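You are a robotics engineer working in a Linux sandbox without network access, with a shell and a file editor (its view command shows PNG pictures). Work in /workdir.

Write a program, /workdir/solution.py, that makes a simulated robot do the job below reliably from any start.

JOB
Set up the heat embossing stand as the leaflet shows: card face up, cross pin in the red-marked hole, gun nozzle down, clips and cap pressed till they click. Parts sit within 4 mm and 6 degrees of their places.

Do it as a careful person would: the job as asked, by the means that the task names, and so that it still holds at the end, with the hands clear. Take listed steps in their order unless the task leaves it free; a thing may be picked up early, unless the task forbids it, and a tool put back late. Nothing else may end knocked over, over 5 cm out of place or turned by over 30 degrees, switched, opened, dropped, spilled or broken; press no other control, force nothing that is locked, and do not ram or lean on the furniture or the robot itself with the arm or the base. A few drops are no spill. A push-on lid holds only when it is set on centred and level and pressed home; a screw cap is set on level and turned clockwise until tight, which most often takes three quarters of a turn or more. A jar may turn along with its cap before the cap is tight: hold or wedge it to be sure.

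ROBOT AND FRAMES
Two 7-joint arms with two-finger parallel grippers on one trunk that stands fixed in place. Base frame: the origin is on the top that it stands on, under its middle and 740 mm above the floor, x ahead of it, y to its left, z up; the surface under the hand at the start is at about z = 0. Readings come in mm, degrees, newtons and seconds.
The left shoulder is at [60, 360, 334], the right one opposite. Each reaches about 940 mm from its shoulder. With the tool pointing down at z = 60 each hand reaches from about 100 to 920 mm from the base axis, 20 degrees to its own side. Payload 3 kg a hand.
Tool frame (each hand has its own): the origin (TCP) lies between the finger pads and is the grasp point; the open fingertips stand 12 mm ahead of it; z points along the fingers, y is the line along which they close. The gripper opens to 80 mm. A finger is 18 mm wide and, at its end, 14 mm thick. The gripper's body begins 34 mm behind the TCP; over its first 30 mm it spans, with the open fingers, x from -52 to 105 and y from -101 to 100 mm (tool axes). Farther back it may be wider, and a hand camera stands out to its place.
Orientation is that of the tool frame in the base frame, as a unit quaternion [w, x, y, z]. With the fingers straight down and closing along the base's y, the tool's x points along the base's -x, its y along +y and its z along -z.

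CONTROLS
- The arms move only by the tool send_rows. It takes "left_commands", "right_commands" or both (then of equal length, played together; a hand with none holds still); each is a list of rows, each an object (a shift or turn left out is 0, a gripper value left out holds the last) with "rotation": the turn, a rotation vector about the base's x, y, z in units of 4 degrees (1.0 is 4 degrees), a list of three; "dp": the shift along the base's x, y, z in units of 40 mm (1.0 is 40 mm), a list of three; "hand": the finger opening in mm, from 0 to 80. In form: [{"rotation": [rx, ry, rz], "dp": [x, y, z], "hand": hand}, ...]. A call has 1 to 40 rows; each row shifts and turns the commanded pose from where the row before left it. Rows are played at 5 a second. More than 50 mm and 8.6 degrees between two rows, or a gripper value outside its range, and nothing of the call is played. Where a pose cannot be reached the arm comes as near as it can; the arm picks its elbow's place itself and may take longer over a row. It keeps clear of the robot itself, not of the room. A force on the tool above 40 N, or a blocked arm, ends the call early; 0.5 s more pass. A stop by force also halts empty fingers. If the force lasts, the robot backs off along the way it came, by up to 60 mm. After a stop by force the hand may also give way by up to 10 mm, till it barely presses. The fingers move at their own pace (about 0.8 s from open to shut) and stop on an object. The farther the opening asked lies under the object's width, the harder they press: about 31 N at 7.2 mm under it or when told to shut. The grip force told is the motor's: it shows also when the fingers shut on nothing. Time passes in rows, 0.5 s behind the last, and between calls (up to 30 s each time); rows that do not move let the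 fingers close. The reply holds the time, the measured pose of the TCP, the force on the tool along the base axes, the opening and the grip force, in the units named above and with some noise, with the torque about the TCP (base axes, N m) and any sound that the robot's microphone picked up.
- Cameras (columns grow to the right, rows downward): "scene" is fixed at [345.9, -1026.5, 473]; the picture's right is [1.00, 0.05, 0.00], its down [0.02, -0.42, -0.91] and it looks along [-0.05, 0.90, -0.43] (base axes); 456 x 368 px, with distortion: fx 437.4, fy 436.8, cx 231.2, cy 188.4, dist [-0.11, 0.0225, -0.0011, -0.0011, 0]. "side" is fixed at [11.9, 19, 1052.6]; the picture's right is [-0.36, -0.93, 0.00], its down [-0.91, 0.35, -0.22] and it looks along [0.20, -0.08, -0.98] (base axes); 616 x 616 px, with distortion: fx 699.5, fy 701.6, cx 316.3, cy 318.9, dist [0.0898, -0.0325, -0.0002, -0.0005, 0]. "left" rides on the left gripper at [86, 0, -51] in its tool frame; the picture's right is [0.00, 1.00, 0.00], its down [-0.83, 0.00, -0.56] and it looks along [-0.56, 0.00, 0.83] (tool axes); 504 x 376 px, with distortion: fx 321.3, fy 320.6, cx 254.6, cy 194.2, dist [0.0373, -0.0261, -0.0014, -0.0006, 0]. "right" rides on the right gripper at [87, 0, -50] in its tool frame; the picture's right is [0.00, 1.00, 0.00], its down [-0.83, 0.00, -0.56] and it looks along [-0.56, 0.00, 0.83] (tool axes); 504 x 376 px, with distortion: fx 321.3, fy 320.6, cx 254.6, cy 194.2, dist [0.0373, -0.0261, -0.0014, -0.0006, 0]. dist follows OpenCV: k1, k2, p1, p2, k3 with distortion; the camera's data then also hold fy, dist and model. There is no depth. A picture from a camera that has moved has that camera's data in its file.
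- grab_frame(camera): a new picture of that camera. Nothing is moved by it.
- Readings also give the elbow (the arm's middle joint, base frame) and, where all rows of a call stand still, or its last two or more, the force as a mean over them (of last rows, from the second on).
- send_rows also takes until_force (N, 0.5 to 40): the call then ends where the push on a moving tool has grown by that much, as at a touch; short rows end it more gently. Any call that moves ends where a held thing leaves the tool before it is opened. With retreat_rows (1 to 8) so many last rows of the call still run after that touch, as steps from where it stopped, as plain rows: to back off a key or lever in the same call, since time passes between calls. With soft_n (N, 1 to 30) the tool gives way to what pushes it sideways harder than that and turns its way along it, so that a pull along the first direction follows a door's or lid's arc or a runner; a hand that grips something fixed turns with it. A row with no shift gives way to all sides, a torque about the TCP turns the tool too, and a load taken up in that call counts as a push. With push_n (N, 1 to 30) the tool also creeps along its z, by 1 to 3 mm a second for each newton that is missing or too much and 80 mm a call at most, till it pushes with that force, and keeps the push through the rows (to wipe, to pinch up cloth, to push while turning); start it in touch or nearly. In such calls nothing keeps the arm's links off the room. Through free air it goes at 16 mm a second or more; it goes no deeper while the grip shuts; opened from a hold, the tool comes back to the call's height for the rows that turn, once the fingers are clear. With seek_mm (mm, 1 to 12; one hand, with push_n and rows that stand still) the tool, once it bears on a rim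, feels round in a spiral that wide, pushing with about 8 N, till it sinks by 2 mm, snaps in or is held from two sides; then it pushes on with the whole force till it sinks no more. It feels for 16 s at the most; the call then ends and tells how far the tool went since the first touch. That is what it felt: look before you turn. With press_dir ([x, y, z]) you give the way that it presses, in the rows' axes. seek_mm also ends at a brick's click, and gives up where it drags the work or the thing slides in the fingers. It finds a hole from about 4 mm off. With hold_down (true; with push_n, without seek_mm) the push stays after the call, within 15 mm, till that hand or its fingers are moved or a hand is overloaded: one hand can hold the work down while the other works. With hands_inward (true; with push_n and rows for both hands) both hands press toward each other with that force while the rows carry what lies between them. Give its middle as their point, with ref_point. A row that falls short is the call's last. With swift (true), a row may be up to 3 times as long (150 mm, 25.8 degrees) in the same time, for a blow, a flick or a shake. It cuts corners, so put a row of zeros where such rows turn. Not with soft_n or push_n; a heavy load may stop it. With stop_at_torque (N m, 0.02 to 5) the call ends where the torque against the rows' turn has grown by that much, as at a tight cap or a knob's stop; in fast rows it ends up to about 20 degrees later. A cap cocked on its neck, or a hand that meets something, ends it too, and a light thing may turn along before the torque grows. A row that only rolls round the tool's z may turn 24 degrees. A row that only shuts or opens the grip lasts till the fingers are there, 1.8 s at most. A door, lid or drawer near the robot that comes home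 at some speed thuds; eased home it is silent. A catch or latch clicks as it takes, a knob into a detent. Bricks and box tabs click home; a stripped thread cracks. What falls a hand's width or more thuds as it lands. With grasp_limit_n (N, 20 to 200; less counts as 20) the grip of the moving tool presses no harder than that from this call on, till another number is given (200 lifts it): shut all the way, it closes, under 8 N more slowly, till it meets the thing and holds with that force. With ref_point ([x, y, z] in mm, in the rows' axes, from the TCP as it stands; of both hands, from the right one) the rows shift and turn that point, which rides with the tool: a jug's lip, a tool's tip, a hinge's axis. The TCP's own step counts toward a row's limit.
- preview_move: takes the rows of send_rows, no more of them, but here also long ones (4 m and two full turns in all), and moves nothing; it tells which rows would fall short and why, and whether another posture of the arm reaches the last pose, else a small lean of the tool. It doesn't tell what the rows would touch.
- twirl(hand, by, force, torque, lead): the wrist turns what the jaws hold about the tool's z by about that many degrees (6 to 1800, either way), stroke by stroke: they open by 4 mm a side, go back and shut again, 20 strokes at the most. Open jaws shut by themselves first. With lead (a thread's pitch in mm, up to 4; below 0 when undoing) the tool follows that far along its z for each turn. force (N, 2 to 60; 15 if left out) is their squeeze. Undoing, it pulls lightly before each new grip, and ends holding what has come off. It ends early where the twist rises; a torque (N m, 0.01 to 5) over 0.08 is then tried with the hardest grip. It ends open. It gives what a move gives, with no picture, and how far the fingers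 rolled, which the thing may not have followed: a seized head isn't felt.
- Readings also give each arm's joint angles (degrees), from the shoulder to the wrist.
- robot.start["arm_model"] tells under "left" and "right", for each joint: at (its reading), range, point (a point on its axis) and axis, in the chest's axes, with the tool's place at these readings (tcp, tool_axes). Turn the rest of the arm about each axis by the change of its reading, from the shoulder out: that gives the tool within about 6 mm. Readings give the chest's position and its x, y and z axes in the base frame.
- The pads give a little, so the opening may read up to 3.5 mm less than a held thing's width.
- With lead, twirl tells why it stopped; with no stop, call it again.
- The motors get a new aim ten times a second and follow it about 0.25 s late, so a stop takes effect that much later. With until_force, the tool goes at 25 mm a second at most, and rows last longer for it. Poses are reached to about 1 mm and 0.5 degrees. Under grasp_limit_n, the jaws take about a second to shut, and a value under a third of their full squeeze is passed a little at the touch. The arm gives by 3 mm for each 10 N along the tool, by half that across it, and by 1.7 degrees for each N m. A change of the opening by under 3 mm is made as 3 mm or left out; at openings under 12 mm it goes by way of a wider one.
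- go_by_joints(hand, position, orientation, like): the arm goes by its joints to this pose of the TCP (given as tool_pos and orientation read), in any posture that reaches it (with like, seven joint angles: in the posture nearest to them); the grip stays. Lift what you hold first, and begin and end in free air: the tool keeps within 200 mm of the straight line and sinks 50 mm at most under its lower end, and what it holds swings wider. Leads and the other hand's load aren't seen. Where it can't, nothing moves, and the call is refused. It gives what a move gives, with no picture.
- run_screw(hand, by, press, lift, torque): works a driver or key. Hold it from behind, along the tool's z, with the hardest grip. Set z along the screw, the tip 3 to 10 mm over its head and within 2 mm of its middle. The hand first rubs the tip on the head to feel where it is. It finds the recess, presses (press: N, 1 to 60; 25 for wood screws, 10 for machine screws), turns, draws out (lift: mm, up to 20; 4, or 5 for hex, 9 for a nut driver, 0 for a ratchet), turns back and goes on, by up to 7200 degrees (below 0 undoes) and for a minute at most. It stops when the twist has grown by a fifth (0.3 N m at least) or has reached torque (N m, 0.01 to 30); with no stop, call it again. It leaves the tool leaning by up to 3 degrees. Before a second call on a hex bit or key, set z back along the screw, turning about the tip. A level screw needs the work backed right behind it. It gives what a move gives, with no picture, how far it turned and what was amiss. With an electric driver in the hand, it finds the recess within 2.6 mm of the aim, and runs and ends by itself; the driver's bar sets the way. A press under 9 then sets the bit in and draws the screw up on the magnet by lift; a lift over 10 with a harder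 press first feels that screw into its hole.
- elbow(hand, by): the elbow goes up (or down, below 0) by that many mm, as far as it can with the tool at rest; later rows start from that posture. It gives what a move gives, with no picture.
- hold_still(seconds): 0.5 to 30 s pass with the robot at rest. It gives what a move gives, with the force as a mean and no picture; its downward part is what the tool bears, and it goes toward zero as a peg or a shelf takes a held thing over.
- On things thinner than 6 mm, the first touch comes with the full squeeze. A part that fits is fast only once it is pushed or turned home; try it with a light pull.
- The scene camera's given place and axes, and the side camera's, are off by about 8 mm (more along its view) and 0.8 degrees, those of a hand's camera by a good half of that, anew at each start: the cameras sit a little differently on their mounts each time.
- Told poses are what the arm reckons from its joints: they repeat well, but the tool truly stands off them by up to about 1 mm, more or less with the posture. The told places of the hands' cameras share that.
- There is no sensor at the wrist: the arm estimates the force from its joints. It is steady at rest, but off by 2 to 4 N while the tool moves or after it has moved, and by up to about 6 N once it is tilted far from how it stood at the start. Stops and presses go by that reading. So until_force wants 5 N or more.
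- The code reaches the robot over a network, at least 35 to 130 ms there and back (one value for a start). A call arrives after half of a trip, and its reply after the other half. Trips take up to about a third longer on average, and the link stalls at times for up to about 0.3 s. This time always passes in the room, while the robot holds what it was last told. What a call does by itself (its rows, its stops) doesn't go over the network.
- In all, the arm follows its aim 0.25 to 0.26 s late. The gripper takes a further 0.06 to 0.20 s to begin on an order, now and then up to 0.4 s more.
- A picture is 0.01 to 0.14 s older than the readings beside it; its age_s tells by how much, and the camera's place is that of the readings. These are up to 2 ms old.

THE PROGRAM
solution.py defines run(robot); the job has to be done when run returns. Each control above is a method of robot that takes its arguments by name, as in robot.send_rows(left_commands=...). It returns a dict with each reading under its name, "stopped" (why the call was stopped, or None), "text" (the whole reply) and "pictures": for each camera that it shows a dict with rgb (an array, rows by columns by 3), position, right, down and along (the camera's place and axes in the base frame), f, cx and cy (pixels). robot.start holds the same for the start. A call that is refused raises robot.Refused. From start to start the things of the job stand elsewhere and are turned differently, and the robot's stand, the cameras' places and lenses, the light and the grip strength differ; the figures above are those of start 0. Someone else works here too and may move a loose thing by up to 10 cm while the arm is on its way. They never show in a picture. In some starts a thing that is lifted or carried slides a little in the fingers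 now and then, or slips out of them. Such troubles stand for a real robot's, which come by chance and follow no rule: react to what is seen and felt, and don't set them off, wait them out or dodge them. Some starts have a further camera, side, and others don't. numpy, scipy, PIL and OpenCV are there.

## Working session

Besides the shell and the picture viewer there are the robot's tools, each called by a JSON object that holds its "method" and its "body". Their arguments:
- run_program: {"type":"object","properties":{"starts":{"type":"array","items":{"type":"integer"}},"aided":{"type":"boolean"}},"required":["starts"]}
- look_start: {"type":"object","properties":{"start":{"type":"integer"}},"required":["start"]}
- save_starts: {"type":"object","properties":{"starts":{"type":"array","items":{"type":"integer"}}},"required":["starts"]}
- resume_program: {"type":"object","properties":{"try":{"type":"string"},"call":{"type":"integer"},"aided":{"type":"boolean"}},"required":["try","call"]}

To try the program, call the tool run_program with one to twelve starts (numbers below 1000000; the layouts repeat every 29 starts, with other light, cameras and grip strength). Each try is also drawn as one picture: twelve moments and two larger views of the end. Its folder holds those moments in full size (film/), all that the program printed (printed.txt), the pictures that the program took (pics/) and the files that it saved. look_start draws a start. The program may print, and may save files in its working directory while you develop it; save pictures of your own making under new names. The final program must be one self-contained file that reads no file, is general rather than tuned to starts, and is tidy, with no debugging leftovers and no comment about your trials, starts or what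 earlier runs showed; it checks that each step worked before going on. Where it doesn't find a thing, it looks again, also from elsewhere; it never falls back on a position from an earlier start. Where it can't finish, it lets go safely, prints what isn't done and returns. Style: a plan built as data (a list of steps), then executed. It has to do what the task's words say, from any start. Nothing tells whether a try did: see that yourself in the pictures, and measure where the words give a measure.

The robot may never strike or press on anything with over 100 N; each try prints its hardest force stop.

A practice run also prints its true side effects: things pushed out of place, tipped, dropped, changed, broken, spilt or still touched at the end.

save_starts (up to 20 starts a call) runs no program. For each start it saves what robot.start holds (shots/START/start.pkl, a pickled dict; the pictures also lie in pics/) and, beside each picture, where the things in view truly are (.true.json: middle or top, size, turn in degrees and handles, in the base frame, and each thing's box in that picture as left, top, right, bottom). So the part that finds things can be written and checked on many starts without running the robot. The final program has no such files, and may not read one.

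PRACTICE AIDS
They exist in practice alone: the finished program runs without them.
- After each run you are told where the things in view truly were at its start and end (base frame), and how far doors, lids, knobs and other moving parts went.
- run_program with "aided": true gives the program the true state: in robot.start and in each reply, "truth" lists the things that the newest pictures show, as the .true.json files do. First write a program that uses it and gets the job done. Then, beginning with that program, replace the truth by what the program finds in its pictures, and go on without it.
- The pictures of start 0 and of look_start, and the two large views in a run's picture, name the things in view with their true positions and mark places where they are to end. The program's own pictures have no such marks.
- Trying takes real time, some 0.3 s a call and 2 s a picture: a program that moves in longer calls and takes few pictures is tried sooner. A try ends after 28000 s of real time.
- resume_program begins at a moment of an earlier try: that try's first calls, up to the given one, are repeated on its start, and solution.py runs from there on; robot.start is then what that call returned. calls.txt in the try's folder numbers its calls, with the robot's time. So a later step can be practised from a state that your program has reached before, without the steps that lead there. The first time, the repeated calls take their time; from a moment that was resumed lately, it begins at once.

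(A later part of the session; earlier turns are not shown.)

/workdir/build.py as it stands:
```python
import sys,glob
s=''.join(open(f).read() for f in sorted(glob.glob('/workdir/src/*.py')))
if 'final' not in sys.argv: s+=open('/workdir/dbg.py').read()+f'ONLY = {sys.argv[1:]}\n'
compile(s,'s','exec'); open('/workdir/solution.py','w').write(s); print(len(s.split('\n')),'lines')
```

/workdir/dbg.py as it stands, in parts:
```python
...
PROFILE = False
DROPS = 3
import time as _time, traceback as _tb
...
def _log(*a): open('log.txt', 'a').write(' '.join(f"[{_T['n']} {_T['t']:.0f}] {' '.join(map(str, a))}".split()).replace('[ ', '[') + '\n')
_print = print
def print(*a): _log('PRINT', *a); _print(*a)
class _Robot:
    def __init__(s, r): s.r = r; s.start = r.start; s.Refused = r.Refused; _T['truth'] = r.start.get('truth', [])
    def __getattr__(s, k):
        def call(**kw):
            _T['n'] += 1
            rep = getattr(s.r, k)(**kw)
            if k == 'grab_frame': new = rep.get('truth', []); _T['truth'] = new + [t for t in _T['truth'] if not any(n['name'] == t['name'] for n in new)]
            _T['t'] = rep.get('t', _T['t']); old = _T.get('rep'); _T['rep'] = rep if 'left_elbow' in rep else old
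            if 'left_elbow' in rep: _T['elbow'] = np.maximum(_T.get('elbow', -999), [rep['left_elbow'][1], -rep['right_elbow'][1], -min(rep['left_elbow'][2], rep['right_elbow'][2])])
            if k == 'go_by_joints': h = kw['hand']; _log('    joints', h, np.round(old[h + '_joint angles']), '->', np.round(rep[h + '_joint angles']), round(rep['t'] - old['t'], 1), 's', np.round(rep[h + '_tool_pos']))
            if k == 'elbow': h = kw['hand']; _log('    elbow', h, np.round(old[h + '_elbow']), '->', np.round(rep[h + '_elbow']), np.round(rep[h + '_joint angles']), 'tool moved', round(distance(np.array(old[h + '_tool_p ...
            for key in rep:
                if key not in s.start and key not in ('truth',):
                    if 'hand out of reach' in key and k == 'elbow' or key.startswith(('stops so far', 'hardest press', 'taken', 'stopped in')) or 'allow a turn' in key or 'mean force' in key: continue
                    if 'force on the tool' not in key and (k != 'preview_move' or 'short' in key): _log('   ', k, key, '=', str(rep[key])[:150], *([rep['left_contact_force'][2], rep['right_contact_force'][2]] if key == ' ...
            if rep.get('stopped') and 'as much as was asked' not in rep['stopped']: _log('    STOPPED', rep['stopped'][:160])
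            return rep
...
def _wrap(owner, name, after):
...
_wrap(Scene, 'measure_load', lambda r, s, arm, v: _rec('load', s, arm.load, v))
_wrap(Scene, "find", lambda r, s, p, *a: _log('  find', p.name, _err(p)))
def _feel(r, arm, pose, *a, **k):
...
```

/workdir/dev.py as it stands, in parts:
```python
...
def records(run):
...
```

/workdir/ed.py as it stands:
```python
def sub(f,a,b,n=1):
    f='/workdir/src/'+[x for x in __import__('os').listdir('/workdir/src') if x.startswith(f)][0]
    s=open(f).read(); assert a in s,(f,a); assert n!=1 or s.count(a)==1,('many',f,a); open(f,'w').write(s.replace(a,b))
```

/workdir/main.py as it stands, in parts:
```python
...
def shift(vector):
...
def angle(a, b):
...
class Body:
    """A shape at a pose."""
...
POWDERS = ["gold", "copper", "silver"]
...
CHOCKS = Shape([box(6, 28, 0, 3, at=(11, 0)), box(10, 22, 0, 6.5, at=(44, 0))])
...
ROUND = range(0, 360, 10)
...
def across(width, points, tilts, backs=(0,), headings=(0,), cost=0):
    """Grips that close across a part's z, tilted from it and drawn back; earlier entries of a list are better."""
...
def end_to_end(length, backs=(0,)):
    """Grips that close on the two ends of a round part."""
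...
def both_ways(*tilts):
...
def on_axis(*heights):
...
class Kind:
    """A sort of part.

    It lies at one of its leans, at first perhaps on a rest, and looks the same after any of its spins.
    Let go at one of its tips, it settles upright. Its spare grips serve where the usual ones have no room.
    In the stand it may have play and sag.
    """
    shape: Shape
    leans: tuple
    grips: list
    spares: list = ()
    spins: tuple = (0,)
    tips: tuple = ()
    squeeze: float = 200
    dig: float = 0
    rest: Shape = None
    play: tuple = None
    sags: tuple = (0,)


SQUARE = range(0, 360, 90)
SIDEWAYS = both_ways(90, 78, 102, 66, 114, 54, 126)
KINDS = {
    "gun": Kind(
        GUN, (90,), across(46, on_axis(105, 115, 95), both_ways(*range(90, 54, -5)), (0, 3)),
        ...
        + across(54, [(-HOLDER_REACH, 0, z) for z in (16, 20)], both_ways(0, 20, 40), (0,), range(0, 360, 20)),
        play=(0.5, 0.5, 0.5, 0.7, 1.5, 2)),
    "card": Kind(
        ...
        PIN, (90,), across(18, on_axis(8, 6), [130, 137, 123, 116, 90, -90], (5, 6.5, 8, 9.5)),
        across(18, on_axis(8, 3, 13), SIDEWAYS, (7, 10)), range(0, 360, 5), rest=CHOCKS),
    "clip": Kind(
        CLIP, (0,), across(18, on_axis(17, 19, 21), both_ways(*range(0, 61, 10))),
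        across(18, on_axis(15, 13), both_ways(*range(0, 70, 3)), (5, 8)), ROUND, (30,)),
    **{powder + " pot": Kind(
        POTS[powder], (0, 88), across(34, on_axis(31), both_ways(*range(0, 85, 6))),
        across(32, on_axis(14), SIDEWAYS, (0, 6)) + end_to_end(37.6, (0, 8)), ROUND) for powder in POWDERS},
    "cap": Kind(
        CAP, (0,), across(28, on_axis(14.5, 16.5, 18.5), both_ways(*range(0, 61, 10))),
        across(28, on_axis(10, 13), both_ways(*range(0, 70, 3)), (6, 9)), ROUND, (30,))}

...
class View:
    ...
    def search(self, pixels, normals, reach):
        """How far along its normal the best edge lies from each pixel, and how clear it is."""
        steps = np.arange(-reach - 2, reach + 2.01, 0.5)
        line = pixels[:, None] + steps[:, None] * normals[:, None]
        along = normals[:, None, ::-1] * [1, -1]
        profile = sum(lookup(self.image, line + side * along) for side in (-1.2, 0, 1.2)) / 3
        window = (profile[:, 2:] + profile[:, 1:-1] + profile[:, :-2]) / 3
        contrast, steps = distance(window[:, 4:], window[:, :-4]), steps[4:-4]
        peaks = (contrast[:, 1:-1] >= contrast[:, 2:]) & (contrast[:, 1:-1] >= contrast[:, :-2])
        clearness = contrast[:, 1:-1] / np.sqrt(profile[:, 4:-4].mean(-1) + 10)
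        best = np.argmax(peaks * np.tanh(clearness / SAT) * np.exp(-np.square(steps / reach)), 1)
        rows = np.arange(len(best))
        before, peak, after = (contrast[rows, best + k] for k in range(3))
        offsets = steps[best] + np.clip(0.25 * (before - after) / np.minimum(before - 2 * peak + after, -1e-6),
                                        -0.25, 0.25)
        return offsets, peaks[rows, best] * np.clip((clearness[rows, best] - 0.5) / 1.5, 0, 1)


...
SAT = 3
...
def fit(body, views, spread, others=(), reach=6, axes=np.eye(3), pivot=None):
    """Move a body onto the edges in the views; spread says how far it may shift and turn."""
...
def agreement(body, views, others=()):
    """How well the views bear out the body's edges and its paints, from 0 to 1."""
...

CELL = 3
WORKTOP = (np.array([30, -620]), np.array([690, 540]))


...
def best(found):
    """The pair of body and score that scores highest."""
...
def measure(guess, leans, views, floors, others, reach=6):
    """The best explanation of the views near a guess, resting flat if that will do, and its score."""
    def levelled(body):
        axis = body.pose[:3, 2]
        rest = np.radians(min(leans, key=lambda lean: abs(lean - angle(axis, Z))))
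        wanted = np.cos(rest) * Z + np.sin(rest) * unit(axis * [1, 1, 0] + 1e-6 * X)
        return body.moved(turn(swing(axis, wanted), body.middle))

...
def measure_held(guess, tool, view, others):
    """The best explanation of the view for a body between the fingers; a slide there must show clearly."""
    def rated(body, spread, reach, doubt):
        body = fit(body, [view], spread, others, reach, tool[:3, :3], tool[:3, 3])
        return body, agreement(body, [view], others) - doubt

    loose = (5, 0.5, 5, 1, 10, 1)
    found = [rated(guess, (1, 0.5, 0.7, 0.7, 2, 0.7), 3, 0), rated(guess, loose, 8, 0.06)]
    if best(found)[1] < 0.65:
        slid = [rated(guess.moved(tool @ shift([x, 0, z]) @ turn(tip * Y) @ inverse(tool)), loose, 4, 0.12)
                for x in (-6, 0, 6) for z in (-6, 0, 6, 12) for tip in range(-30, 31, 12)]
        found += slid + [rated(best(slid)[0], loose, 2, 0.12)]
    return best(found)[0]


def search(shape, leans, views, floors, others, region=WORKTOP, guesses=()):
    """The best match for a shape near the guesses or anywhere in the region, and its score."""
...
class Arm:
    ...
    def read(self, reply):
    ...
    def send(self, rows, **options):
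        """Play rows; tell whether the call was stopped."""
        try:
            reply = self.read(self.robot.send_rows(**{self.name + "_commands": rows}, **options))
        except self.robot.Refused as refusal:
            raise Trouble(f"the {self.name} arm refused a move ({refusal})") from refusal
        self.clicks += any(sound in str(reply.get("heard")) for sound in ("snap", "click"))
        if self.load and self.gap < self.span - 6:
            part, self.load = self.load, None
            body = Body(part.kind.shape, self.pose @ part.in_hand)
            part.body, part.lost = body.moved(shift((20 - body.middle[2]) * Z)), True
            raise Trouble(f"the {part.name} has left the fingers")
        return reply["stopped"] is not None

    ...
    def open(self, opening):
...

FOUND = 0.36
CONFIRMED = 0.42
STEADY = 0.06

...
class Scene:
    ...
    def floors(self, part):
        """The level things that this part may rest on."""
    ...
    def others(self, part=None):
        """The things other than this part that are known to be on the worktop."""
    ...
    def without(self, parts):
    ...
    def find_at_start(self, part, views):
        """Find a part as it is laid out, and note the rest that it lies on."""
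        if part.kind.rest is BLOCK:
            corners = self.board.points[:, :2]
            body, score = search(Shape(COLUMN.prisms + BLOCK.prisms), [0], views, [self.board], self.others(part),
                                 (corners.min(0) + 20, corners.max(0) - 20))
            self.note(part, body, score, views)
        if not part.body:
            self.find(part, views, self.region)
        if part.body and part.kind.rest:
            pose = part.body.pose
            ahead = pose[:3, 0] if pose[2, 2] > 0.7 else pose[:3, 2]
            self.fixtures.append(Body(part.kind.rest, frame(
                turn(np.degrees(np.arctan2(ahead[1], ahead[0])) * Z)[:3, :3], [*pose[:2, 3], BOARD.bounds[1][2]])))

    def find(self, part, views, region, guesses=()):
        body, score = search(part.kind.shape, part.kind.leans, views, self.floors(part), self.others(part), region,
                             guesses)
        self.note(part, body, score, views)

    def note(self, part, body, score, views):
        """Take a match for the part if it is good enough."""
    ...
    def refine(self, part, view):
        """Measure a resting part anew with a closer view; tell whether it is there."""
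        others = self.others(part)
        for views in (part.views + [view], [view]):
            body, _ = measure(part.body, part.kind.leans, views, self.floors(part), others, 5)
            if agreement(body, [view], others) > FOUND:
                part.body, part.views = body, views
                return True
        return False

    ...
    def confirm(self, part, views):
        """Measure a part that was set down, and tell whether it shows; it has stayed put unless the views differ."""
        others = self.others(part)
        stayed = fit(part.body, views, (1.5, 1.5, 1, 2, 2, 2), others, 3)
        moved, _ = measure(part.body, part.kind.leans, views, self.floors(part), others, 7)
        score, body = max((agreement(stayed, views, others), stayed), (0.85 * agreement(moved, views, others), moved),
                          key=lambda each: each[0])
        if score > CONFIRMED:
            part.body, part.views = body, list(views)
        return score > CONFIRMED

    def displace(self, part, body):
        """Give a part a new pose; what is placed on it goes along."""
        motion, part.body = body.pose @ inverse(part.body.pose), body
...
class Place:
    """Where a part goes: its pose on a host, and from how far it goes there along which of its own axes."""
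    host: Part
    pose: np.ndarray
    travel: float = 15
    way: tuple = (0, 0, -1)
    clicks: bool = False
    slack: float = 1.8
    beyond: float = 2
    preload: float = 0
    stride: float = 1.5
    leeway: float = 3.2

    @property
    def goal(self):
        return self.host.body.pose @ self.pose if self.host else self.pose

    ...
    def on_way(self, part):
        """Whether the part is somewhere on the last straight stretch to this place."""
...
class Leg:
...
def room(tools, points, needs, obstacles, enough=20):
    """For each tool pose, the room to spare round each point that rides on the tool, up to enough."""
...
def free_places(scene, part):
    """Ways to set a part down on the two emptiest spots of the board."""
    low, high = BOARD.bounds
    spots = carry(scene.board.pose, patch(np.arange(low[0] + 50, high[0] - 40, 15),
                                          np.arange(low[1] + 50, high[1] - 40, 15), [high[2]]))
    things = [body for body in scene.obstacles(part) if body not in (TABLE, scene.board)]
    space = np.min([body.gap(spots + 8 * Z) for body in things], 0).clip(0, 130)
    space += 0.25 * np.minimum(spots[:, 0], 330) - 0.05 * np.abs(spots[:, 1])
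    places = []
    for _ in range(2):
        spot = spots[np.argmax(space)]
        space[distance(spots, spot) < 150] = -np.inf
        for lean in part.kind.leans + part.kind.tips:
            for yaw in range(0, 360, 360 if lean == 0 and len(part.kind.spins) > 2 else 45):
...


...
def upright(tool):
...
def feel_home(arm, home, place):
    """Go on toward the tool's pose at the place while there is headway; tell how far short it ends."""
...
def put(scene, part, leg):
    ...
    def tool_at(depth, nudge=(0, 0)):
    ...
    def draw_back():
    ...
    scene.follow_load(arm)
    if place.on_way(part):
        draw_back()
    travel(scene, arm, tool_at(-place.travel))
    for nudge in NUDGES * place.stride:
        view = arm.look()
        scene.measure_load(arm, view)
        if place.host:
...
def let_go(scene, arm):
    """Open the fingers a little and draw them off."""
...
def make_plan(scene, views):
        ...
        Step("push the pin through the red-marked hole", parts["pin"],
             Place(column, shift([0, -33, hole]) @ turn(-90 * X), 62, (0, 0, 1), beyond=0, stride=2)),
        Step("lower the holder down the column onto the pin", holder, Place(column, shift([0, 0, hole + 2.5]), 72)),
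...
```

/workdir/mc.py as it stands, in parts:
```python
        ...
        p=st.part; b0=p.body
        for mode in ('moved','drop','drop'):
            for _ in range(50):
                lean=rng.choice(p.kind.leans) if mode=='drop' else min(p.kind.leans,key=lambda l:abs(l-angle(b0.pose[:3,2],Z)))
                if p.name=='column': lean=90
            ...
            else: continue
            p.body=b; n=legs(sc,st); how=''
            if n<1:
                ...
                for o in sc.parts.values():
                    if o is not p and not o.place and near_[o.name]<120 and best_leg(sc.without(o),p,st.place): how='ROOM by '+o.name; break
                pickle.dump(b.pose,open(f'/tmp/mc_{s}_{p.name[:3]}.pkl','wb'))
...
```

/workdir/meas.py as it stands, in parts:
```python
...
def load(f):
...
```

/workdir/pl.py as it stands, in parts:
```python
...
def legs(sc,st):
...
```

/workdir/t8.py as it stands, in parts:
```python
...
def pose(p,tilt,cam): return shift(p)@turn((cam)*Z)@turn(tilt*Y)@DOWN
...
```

View /workdir/v/s.png

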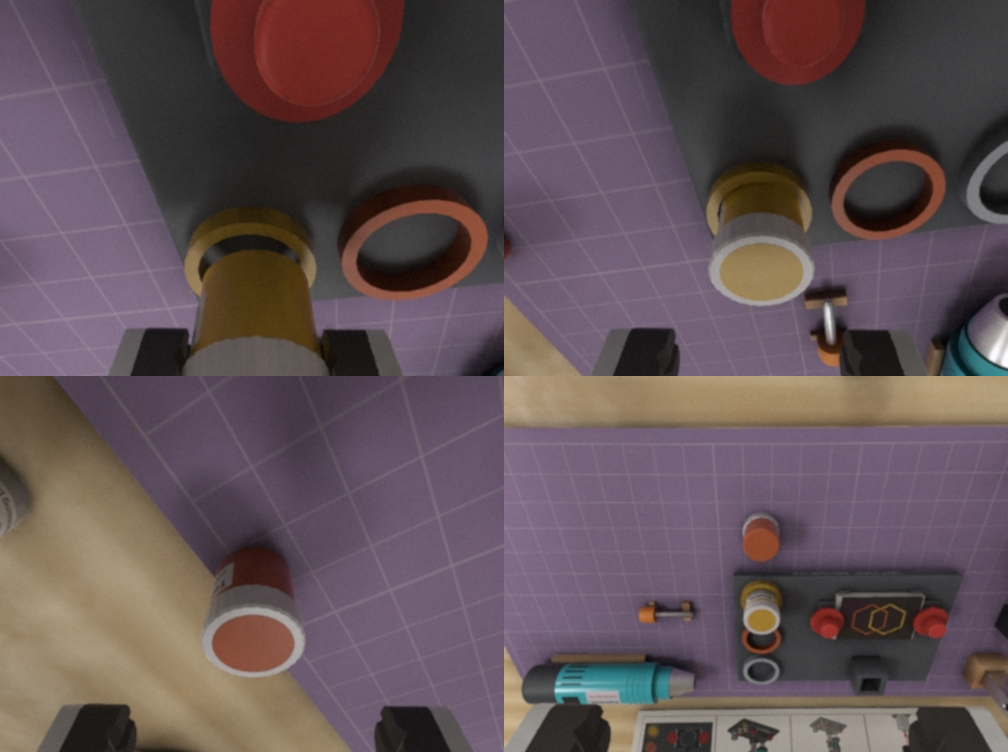

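```bash
cd /workdir && python3 ov.py 040_start0 1 1.5 330:base; cat pl.py | head -60
```

```text
from dev import *
"offline planning on saved scenes"
class Rob:
    def __init__(s,n): s.start=pickle.load(open(f'shots/{n}/start.pkl','rb'))
main.ring_colours=lambda *a:POWDERS; main.red_band=lambda b,v,h:h==87
def scene_at(s):
    d=pickle.load(open(f'scenes/{s}.pkl','rb')); sc=Scene(Rob(s))
    for k,p in d['poses'].items(): q=sc.base if k=='base' else sc.parts[k]; q.body=Body(shape_of(k),p); q.lost=False
    sc.board=Body(BOARD,d['board']); sc.fixtures+=[sc.board]+[Body(Shape(a),b) for a,b in d['fixtures']]; sc.walls.append(Body(LEAFLET,d['leaflet'])); sc.base_height=sc.base.body.pose[2,3]
    for a in sc.arms: a.pose=a.parking
    return sc,make_plan(sc,[])
def tl(p): return f"{p[:3,3].round()} tilt {angle(p[:3,2],-Z):.0f} cam {np.degrees(np.arctan2(p[1,0],p[0,0])):.0f}"
def legs(sc,st):
    "number of legs needed, 0 if none"
    for n in range(1,5):
        l=best_leg(sc,st.part,st.place)
        if not l: return 0
        st.part.body=Body(st.part.kind.shape,l.leaving@l.grip.in_hand)
        if l.place is st.place: return n
    return -1
def done(st): st.part.body=Body(st.part.kind.shape,st.place.goal); st.part.place=st.place
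if __name__=='__main__':
  for s in map(int,sys.argv[1:]):
    sc,plan=scene_at(s); o=''; t=time.time()
    for st in plan:
        n=legs(sc,st); done(st)
        if n!=1: o+=f' {st.part.name}:{n}'
    print(s,o,f'{time.time()-t:.0f}s',flush=True)
```

View /workdir/v/s.png

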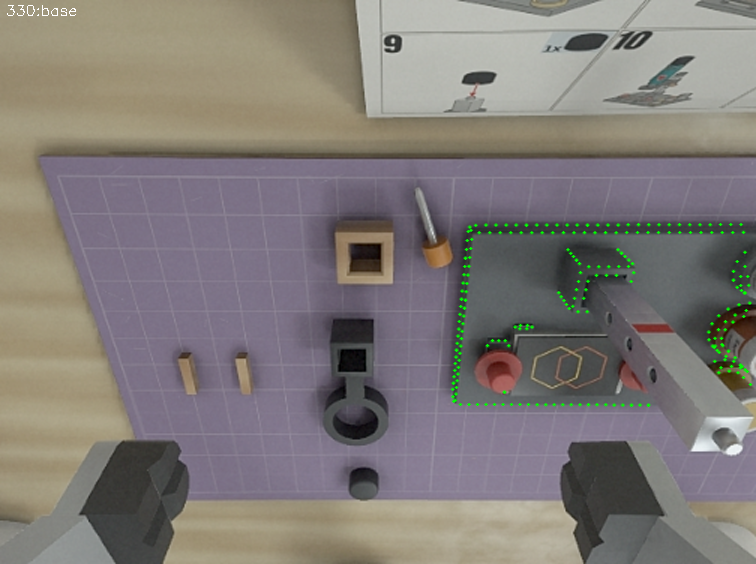

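```bash
cd /workdir && python3 - <<'E'
from ed import sub
sub('b','''    It lies at one of its leans, at first perhaps on a rest, and looks the same after any of its spins.
    Let go at one of its tips, it settles upright. Its spare grips serve where the usual ones have no room.
    In the stand it may have play and sag.
    """
    shape: Shape
    leans: tuple
    grips: list
    spares: list = ()
    spins: tuple = (0,)
    tips: tuple = ()
''','''    It is laid out at one of its leans, perhaps on a rest, and looks the same after any of its spins.
    Dropped, it may also lie at one of its falls; let go at one of its tips, it settles upright.
    Its spare grips serve where the usual ones do not. In the stand it may have play and sag.
    """
    shape: Shape
    leans: tuple
    grips: list
    spares: list = ()
    spins: tuple = (0,)
    falls: tuple = ()
    tips: tuple = ()
''')
sub('b','''    sags: tuple = (0,)

''','''    sags: tuple = (0,)

    @property
    def lies(self):
        return self.leans + self.falls

''')
sub('b','''        across(18, on_axis(8, 3, 13), SIDEWAYS, (7, 10)), range(0, 360, 5), rest=CHOCKS),''',
'''        across(18, on_axis(8, 3, 13), SIDEWAYS, (7, 10)) + across(5.6, on_axis(27, 37, 47), SIDEWAYS, (4, 6), cost=1)
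        + end_to_end(56, (4, 6)), range(0, 360, 5), (0,), rest=CHOCKS),''')
sub('b','''        across(18, on_axis(15, 13), both_ways(*range(0, 70, 3)), (5, 8)), ROUND, (30,)),''',
'''        across(18, on_axis(15, 13), both_ways(*range(0, 70, 4)), (5, 8))
        + across(34, on_axis(1.5), both_ways(*range(60, 181, 10)), (2, 6), cost=1), ROUND, (120, 180), (30,)),''')
sub('b','''        across(32, on_axis(14), SIDEWAYS, (0, 6)) + end_to_end(37.6, (0, 8)), ROUND) for powder in POWDERS},''',
'''        across(32, on_axis(14, 7), SIDEWAYS + both_ways(138, 150), (0, 6)) + end_to_end(37.6, (0, 8)),
        ROUND, (180,)) for powder in POWDERS},''')
sub('b','''        across(28, on_axis(10, 13), both_ways(*range(0, 70, 3)), (6, 9)), ROUND, (30,))}''',
'''        across(28, on_axis(10, 13), both_ways(*range(0, 70, 4)), (6, 9))
        + across(28, on_axis(5), both_ways(*range(70, 181, 10)), (3, 7)), ROUND, (90, 180), (30,))}''')
sub('b','''        play=(0.5, 0.5, 0.5, 0.7, 1.5, 2)),''','''        falls=(-170,), play=(0.5, 0.5, 0.5, 0.7, 1.5, 2)),''')
sub('d','''        rest = np.radians(min(leans, key=lambda lean: abs(lean - angle(axis, Z))))''','''        rest = np.radians(min(np.abs(leans), key=lambda lean: abs(lean - angle(axis, Z))))''')
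sub('e','self.gap < self.span - 6:','self.gap < max(self.span - 6, 1):')
sub('f','''        if not part.body:
            self.find(part, views, self.region)
''','''        if not part.body:
            self.note(part, *search(part.kind.shape, part.kind.leans, views, self.floors(part), self.others(part),
                                    self.region), views)
''')
sub('f','''        body, score = search(part.kind.shape, part.kind.leans, views, self.floors(part), self.others(part), region,
                             guesses)
        self.note(part, body, score, views)
''','''        """Find a part however it has come to lie."""
        self.note(part, *search(part.kind.shape, part.kind.lies, views, self.floors(part), self.others(part),
                                region, guesses), views)
''')
sub('f','measure(part.body, part.kind.leans,','measure(part.body, part.kind.lies,',2)
sub('g','''        for lean in part.kind.leans + part.kind.tips:''','''        for lean in [lean for lean in part.kind.lies + part.kind.tips if abs(lean) < 150]:''')
s=open('dbg.py').read().replace('_wrap(Scene, "find", lambda','_wrap(Scene, "note", lambda').replace('DROPS = 3','DROPS = 0'); open('dbg.py','w').write(s)
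s=open('mc.py').read().replace('sc.without(o)','sc.without([o])').replace('rng.choice(p.kind.leans)','rng.choice(p.kind.lies)').replace("p.body=b; n=legs(sc,st); how=''","p.body=b; t0=time.time(); n=legs(sc,st); how=f'{time.time()-t0:.0f}s'").replace("        for mode in ('moved','drop','drop'):","        for mode in ('drop','drop','drop') if any(k in p.name for k in os.environ.get('P','').split(',')) else ():")
open('mc.py','w').write(s)
E
python3 -c "import dev"; (P="first clip,gold,pin,cap,holder" timeout 560 python3 mc.py 1 0 3 6 9 > /tmp/a.txt & P="first clip,gold,pin,cap,holder" timeout 560 python3 mc.py 2 12 15 20 25 > /tmp/b.txt; wait); cat /tmp/a.txt /tmp/b.txt | awk '{k=$2" "$4; n[k]++; if($5<1) f[k]++; l[k]+=$5} END{for(k in n) print k, n[k], f[k]+0, l[k]/n[k]}' | sort;  cat /tmp/a.txt /tmp/b.txt | awk '$5<1' | cut -c1-150; grep -ho " [0-9]*s$" /tmp/a.txt /tmp/b.txt | sort -n | tail -5
```

```text
cap 0 5 1 0.8
cap 180 8 1 1.75
cap 90 5 0 1
first_clip 0 7 0 1
first_clip 120 6 3 1
first_clip 180 7 7 0
gold_pot 0 5 0 1
gold_pot 180 6 0 2.16667
gold_pot 88 7 0 1.57143
holder -170 10 10 0
holder 0 8 0 1
pin 0 13 0 2.69231
pin 90 5 1 1.2
0 first_clip drop 120 0 [231. 103.  21.] [-150.  304.] 
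0 holder drop -170 0 [336. -12.  20.] [-45. 189.] base:27 second clip*:41
3 first_clip drop 120 0 [391. -81.  46.] [-40.  20.] base:11 card*:0 tile*:3
3 first_clip drop 180 0 [251. 210.  18.] [-180.  310.] 
3 holder drop -170 0 [369.  76.  20.] [-62. 176.] base:32 second clip*:42
3 holder drop -170 0 [404.  61.  20.] [-26. 162.] base:24 second clip*:42
6 first_clip drop 120 0 [320.  46.  21.] [-109.  146.] base:29 holder:13 copper pot:23
6 holder drop -170 0 [378.  79.  20.] [-50. 179.] base:3 card*:45 tile*:39 second clip*:23
6 holder drop -170 0 [377.  89.  20.] [-52. 189.] base:19 card*:58 tile*:54 second clip*:30
12 first_clip drop 180 0 [239. -42.  18.] [-192.  158.] gold pot:55
12 holder drop -170 0 [380. -20.  20.] [-51. 180.] base:4 card*:46 tile*:41 second clip*:19
12 cap drop 0 0 [ 428. -165.   42.] [-3. 35.] base:11 card*:-0 tile*:3 column*:28 first clip*:28 second clip*:27
12 cap drop 180 0 [ 417. -181.   42.] [-14.  19.] base:11 card*:-0 tile*:3 column*:39 first clip*:9 second clip*:39
15 first_clip drop 180 0 [324. 180.  18.] [-106.  281.] holder:42
15 first_clip drop 180 0 [301. 208.  18.] [-129.  308.] 
15 pin drop 90 0 [ 456. -132.   31.] [ 27. -32.] base:-0 card*:15 tile*:11 column*:53 first clip*:12 copper pot*:38 silver pot*:20
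15 holder drop -170 0 [354.  73.  20.] [-76. 173.] base:16 card*:57 tile*:52 second clip*:28
20 first_clip drop 180 0 [308.  32.  32.] [-72.  82.] base:-0 card*:4 tile*:7 gold pot:34
20 first_clip drop 180 0 [242. 225.  18.] [-139.  276.] holder:49
20 first_clip drop 180 0 [245. 177.  18.] [-136.  227.] holder:11
20 holder drop -170 0 [354. 132.  20.] [-27. 182.] base:30 second clip*:46
20 holder drop -170 0 [368.  24.  44.] [-12.  74.] base:10 card*:0 tile*:3 column*:31 first clip*:18 second clip*:3
20 holder drop -170 0 [328. 114.  20.] [-53. 164.] base:9 card*:48 tile*:44 second clip*:18
 21s
 21s
 21s
 21s
 22s
```

```bash
cd /workdir && python3 - <<'E'
from ed import sub
sub('b','falls=(-170,), ','')
sub('d','min(np.abs(leans), key','min(leans, key')
sub('g','if abs(lean) < 150]','if lean < 180]')
sub('b','ROUND, (120, 180), (30,)),','ROUND, (120, 180), (30, 48)),')
E
python3 -c "import dev"; (P="first clip" timeout 560 python3 mc.py 1 0 3 6 9 1 2 > /tmp/a.txt & P="first clip" timeout 560 python3 mc.py 2 12 15 20 25 26 27 > /tmp/b.txt; wait); cat /tmp/a.txt /tmp/b.txt | awk '{k=$2" "$4; n[k]++; if($5<1) f[k]++; l[k]+=$5} END{for(k in n) print k, n[k], f[k]+0, l[k]/n[k]}' | sort;  cat /tmp/a.txt /tmp/b.txt | awk '$5<1' | cut -c1-150; grep -ho " [0-9]*s$" /tmp/a.txt /tmp/b.txt | sort -n | tail -3
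```

```text
first_clip 0 7 0 1
first_clip 120 11 1 1.81818
first_clip 180 12 0 3
6 first_clip drop 120 0 [338. -25.  21.] [-90.  75.] ROOM by copper pot
 64s
 65s
 66s
```

```bash
cd /workdir && diff -rq src src_040; cat > t17.py <<'E'
from dev import *
rec,view=records('040_start3')
r=[r for r in rec if r['n']==821 and r['name']=='pin'][0]; B=r['bodies']; b=B['pin']; oth=[x for k,x in B.items() if k!='pin']
T=[t for t in r['truth'] if 'pin' in t['name']][0]['centre']
for vs in ([view(r['view']-1),view(r['view'])],[view(r['view']-k) for k in (2,3,4)]):
  for d in (0,3,6,9,12,15):
    g=Body(b.shape,b.pose@shift(-d*Z)); f=fit(g,vs,(1.5,1.5,1,2,2,2),oth,3); m,s=measure(g,(90,),vs,[],oth,7) if 0 else (fit(g,vs,(8,8,8,15,15,15),oth,7),0)
    print(d,f.middle-T,'%.2f'%agreement(f,vs,oth),m.middle-T,'%.2f'%agreement(m,vs,oth))
E
python3 t17.py
```

```text
Files src/b_shapes.py and src_040/b_shapes.py differ
Files src/d_finding.py and src_040/d_finding.py differ
Files src/e_arm.py and src_040/e_arm.py differ
Files src/f_scene.py and src_040/f_scene.py differ
Files src/g_planning.py and src_040/g_planning.py differ
0 [ 1.33  7.33 -0.07] 0.49 [1.88 7.06 1.15] 0.48
3 [1.14 5.05 0.05] 0.41 [ 0.23  0.33 -1.53] 0.78
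6 [ 0.61 -0.05 -0.48] 0.75 [ 0.24  0.08 -0.9 ] 0.78
9 [ 0.64 -0.6  -0.1 ] 0.75 [ 0.29 -0.23 -0.05] 0.78
12 [ 0.62 -1.56  0.27] 0.61 [ 0.33 -0.47  0.51] 0.78
15 [ 0.39 -7.46 -0.36] 0.27 [ 0.35 -0.72  1.12] 0.78
0 [ 1.02  7.03 -0.09] 0.32 [ 1.59  6.39 -0.29] 0.40
3 [0.85 5.14 0.07] 0.42 [-0.3  -0.74 -0.56] 0.63
6 [ 0.41 -0.25 -0.26] 0.66 [-0.49 -0.51  0.56] 0.67
9 [ 0.23 -0.65 -0.09] 0.63 [-0.51 -0.55  0.55] 0.67
12 [ 0.2  -1.18  0.05] 0.57 [-0.5  -0.53  0.53] 0.67
15 [ 0.36 -7.86 -0.57] 0.22 [-0.5  -0.58  0.5 ] 0.66
```

```bash
cd /workdir && cat runs/040_start2/printed.txt | tail -5 | cut -c1-300; ls runs/040_start2/film | head -20 | tr '\n' ' '; cat > fin.py <<'E'
import sys,glob,pickle,numpy as np
"fin.py run...: last true places relative to the base (aided runs)"
np.set_printoptions(precision=1,suppress=True,linewidth=220)
G={'white tile':(-28,35,27),'powdered card':(-28,35,32.5),'square column':(46,35,102),'cross pin':(46,30,110),'column cap':(43,35,181),'heat gun':(-33,35,175)}
for run in sys.argv[1:]:
  for d in sorted(glob.glob(f'runs/{run}_start*'),key=lambda d:int(d.split('start')[1])):
    try: T=pickle.load(open(d+'/rec.pkl','rb'))['rec'][-1]['truth']
    except Exception: continue
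    if not T: continue
    b=np.array([t for t in T if t['name']=='stand base'][0]['centre'])*[1,1,0]
    print(d[5:].ljust(12),*[f"{k.split()[-1]}{np.array(t['centre'])-b-G[k]}" for k in G for t in T if k in t['name']])
E
python3 fin.py 037 039 040 | tr -s ' ' | cut -c1-200
```

```text
Trying again, as the tile has left the fingers.
Trying again, as the first clip has left the fingers.
Trying again, as the silver pot has left the fingers.
The stand is set up.
00_0s.png 01_25s.png 02_52s.png 03_108s.png 04_141s.png 05_177s.png 06_223s.png 07_276s.png 08_340s.png 09_446s.png 10_555s.png 11_665s.png 037_start18 tile[ 0. -1. 0.] card[1. 0. 0.5] column[ 14. 150. -14.] pin[ -71. -218. -92.] cap[-260. 108. -167.] gun[ 99. -295. -143.]
037_start19 tile[0. 0. 0.] card[ 0. -1. 0.5] column[ 14. 150. -14.] pin[ -71. -218. -92.] cap[-215. 98. -164.] gun[ 99. -295. -143.]
037_start20 tile[0. 1. 0.] card[1. 0. 0.5] column[0. 0. 0.] pin[0. 0. 0.] cap[1. 0. 0.] gun[0. 0. 0.]
037_start21 tile[1. 0. 0.] card[0. 0. 0.5] column[0. 0. 0.] pin[ 0. -1. 0.] cap[1. 0. 0.] gun[0. 1. 0.]
037_start22 tile[0. 0. 0.] card[1. 1. 0.5] column[ 14. 150. -14.] pin[ -71. -218. -92.] cap[-219. 147. -164.] gun[ 99. -295. -143.]
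037_start23 tile[0. 0. 0.] card[0. 0. 0.5] column[0. 0. 0.] pin[0. 0. 0.] cap[1. 0. 0.] gun[0. 1. 0.]
037_start24 tile[ 1. -1. 0.] card[0. 0. 0.5] column[ 14. 150. -14.] pin[ -71. -218. -92.] cap[-263. 139. -168.] gun[ 99. -295. -143.]
037_start25 tile[0. 0. 0.] card[1. 1. 0.5] column[0. 0. 0.] pin[0. 0. 0.] cap[1. 0. 0.] gun[0. 1. 0.]
037_start26 tile[1. 1. 0.] card[0. 0. 0.5] column[0. 1. 0.] pin[0. 0. 0.] cap[1. 1. 0.] gun[0. 1. 0.]
037_start27 tile[1. 1. 0.] card[0. 0. 0.5] column[0. 0. 0.] pin[0. 2. 0.] cap[0. 0. 0.] gun[0. 1. 0.]
037_start28 tile[-1. 0. 0.] card[1. 1. 0.5] column[ 0. -1. 0.] pin[ 0. -2. 0.] cap[ 0. -1. 0.] gun[-1. 0. 0.]
039_start12 tile[1. 1. 0.] card[0. 1. 0.5] column[0. 0. 0.] pin[ 0. -1. 0.] cap[1. 0. 0.] gun[0. 0. 0.]
039_start18 tile[0. 1. 0.] card[1. 0. 0.5] column[0. 0. 0.] pin[ 0. -1. 0.] cap[1. 0. 0.] gun[0. 0. 0.]
039_start19 tile[1. 0. 0.] card[1. 1. 0.5] column[0. 0. 0.] pin[0. 0. 0.] cap[1. 0. 0.] gun[0. 0. 0.]
039_start22 tile[1. 0. 0.] card[1. 1. 0.5] column[0. 0. 0.] pin[ 0. -1. 0.] cap[1. 0. 0.] gun[0. 0. 0.]
039_start24 tile[0. 0. 0.] card[0. 0. 0.5] column[0. 0. 0.] pin[ 0. -1. 0.] cap[1. 0. 0.] gun[0. 0. 0.]
040_start0 tile[0. 0. 0.] card[0. 1. 0.5] column[2. 0. 0.] pin[ 32. 113. -92.] cap[-220. 155. -164.] gun[ 99. -295. -143.]
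040_start1 tile[1. 0. 0.] card[0. 1. 0.5] column[ 14. 150. -14.] pin[ -70. -218. -92.] cap[-222. 118. -164.] gun[ 99. -295. -143.]
040_start2 tile[0. 0. 0.] card[ 0. -1. 0.5] column[0. 0. 0.] pin[ 0. -1. 0.] cap[ 1. -1. 0.] gun[ 0. -1. 0.]
040_start3 tile[1. 1. 0.] card[0. 0. 0.5] column[0. 1. 0.] pin[ 0. -7. 0.] cap[1. 1. 0.] gun[0. 1. 0.]
040_start4 tile[0. 0. 0.] card[1. 1. 0.5] column[0. 0. 0.] pin[0. 0. 0.] cap[1. 0. 0.] gun[0. 1. 0.]
040_start12 tile[0. 0. 0.] card[-2. 0. 0.5] column[0. 0. 0.] pin[ 0. -2. 0.] cap[1. 0. 0.] gun[0. 1. 0.]
```

```bash
cd /workdir && python3 - <<'E'
from ed import sub
sub('f','''        stayed = fit(part.body, views, (1.5, 1.5, 1, 2, 2, 2), others, 3)
        moved, _ = measure(part.body, part.kind.leans, views, self.floors(part), others, 7)
        score, body = max((agreement(stayed, views, others), stayed), (0.85 * agreement(moved, views, others), moved),
                          key=lambda each: each[0])
'''.replace('kind.leans','kind.lies'),'''        stayed = fit(part.body, views, (1.5, 1.5, 1, 2, 2, 2), others, 3)
        found = [(stayed, agreement(stayed, views, others))]
        for slide in (0, -7, 7):
            guess = part.body.moved(shift(slide * part.body.pose[:3, 2]))
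            moved, _ = measure(guess, part.kind.lies, views, self.floors(part), others, 7)
            found.append((moved, 0.85 * agreement(moved, views, others)))
            if best(found)[1] > CLEAR:
                break
        body, score = best(found)
''')
sub('d','best(found)[1] < 0.65','best(found)[1] < CLEAR')
sub('d','''CELL = 3
''','''CELL = 3
FOUND, CONFIRMED, CLEAR = 0.36, 0.42, 0.65
''')
sub('f','''FOUND = 0.36
CONFIRMED = 0.42
''','')
sub('g','''    clicks: bool = False
''','''    clicks: bool = False
    bears: bool = False
''')
sub('h','''    if place.on_way(part):
        draw_back()
''','''    if place.on_way(part):
        if place.bears:
            feel_home(arm, tool_at(0), place)
            return let_go(scene, arm)
        draw_back()
''')
sub('i','62, (0, 0, 1), beyond=0','62, (0, 0, 1), bears=True, beyond=0')
sub('c','np.tanh(clearness / SAT)','np.tanh(clearness / 3)')
sub('c','SAT = 3\n','')
sub('c','''        best = np.argmax(peaks * np.tanh(clearness / 3) * np.exp(-np.square(steps / reach)), 1)
        rows = np.arange(len(best))
        before, peak, after = (contrast[rows, best + k] for k in range(3))
        offsets = steps[best] + np.clip(0.25 * (before - after) / np.minimum(before - 2 * peak + after, -1e-6),
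                                        -0.25, 0.25)
        return offsets, peaks[rows, best] * np.clip((clearness[rows, best] - 0.5) / 1.5, 0, 1)
''','''        index = np.argmax(peaks * np.tanh(clearness / 3) * np.exp(-np.square(steps / reach)), 1)
        rows = np.arange(len(index))
        before, peak, after = (contrast[rows, index + k] for k in range(3))
        vertex = np.clip((before - after) / np.minimum(before - 2 * peak + after, -1e-6), -1, 1) / 4
        return steps[index] + vertex, peaks[rows, index] * np.clip((clearness[rows, index] - 0.5) / 1.5, 0, 1)
''')
s=open('dbg.py').read()
s=s.replace("            if k == 'go_by_joints':","            if 'left_elbow' in rep and k != 'preview_move' and rep['left_elbow'][1] > 432: _log('    WIDE', k, np.round(rep['left_elbow']), np.round(rep['left_tool_pos']), np.round(rep['left_joint angles']))\n            if k == 'go_by_joints':",1)
open('dbg.py','w').write(s)
E
grep -n "^DROP" dbg.py; python3 build.py
```

```text
5:DROPS = 0
100:DROP_POOL = []
2027 lines
```

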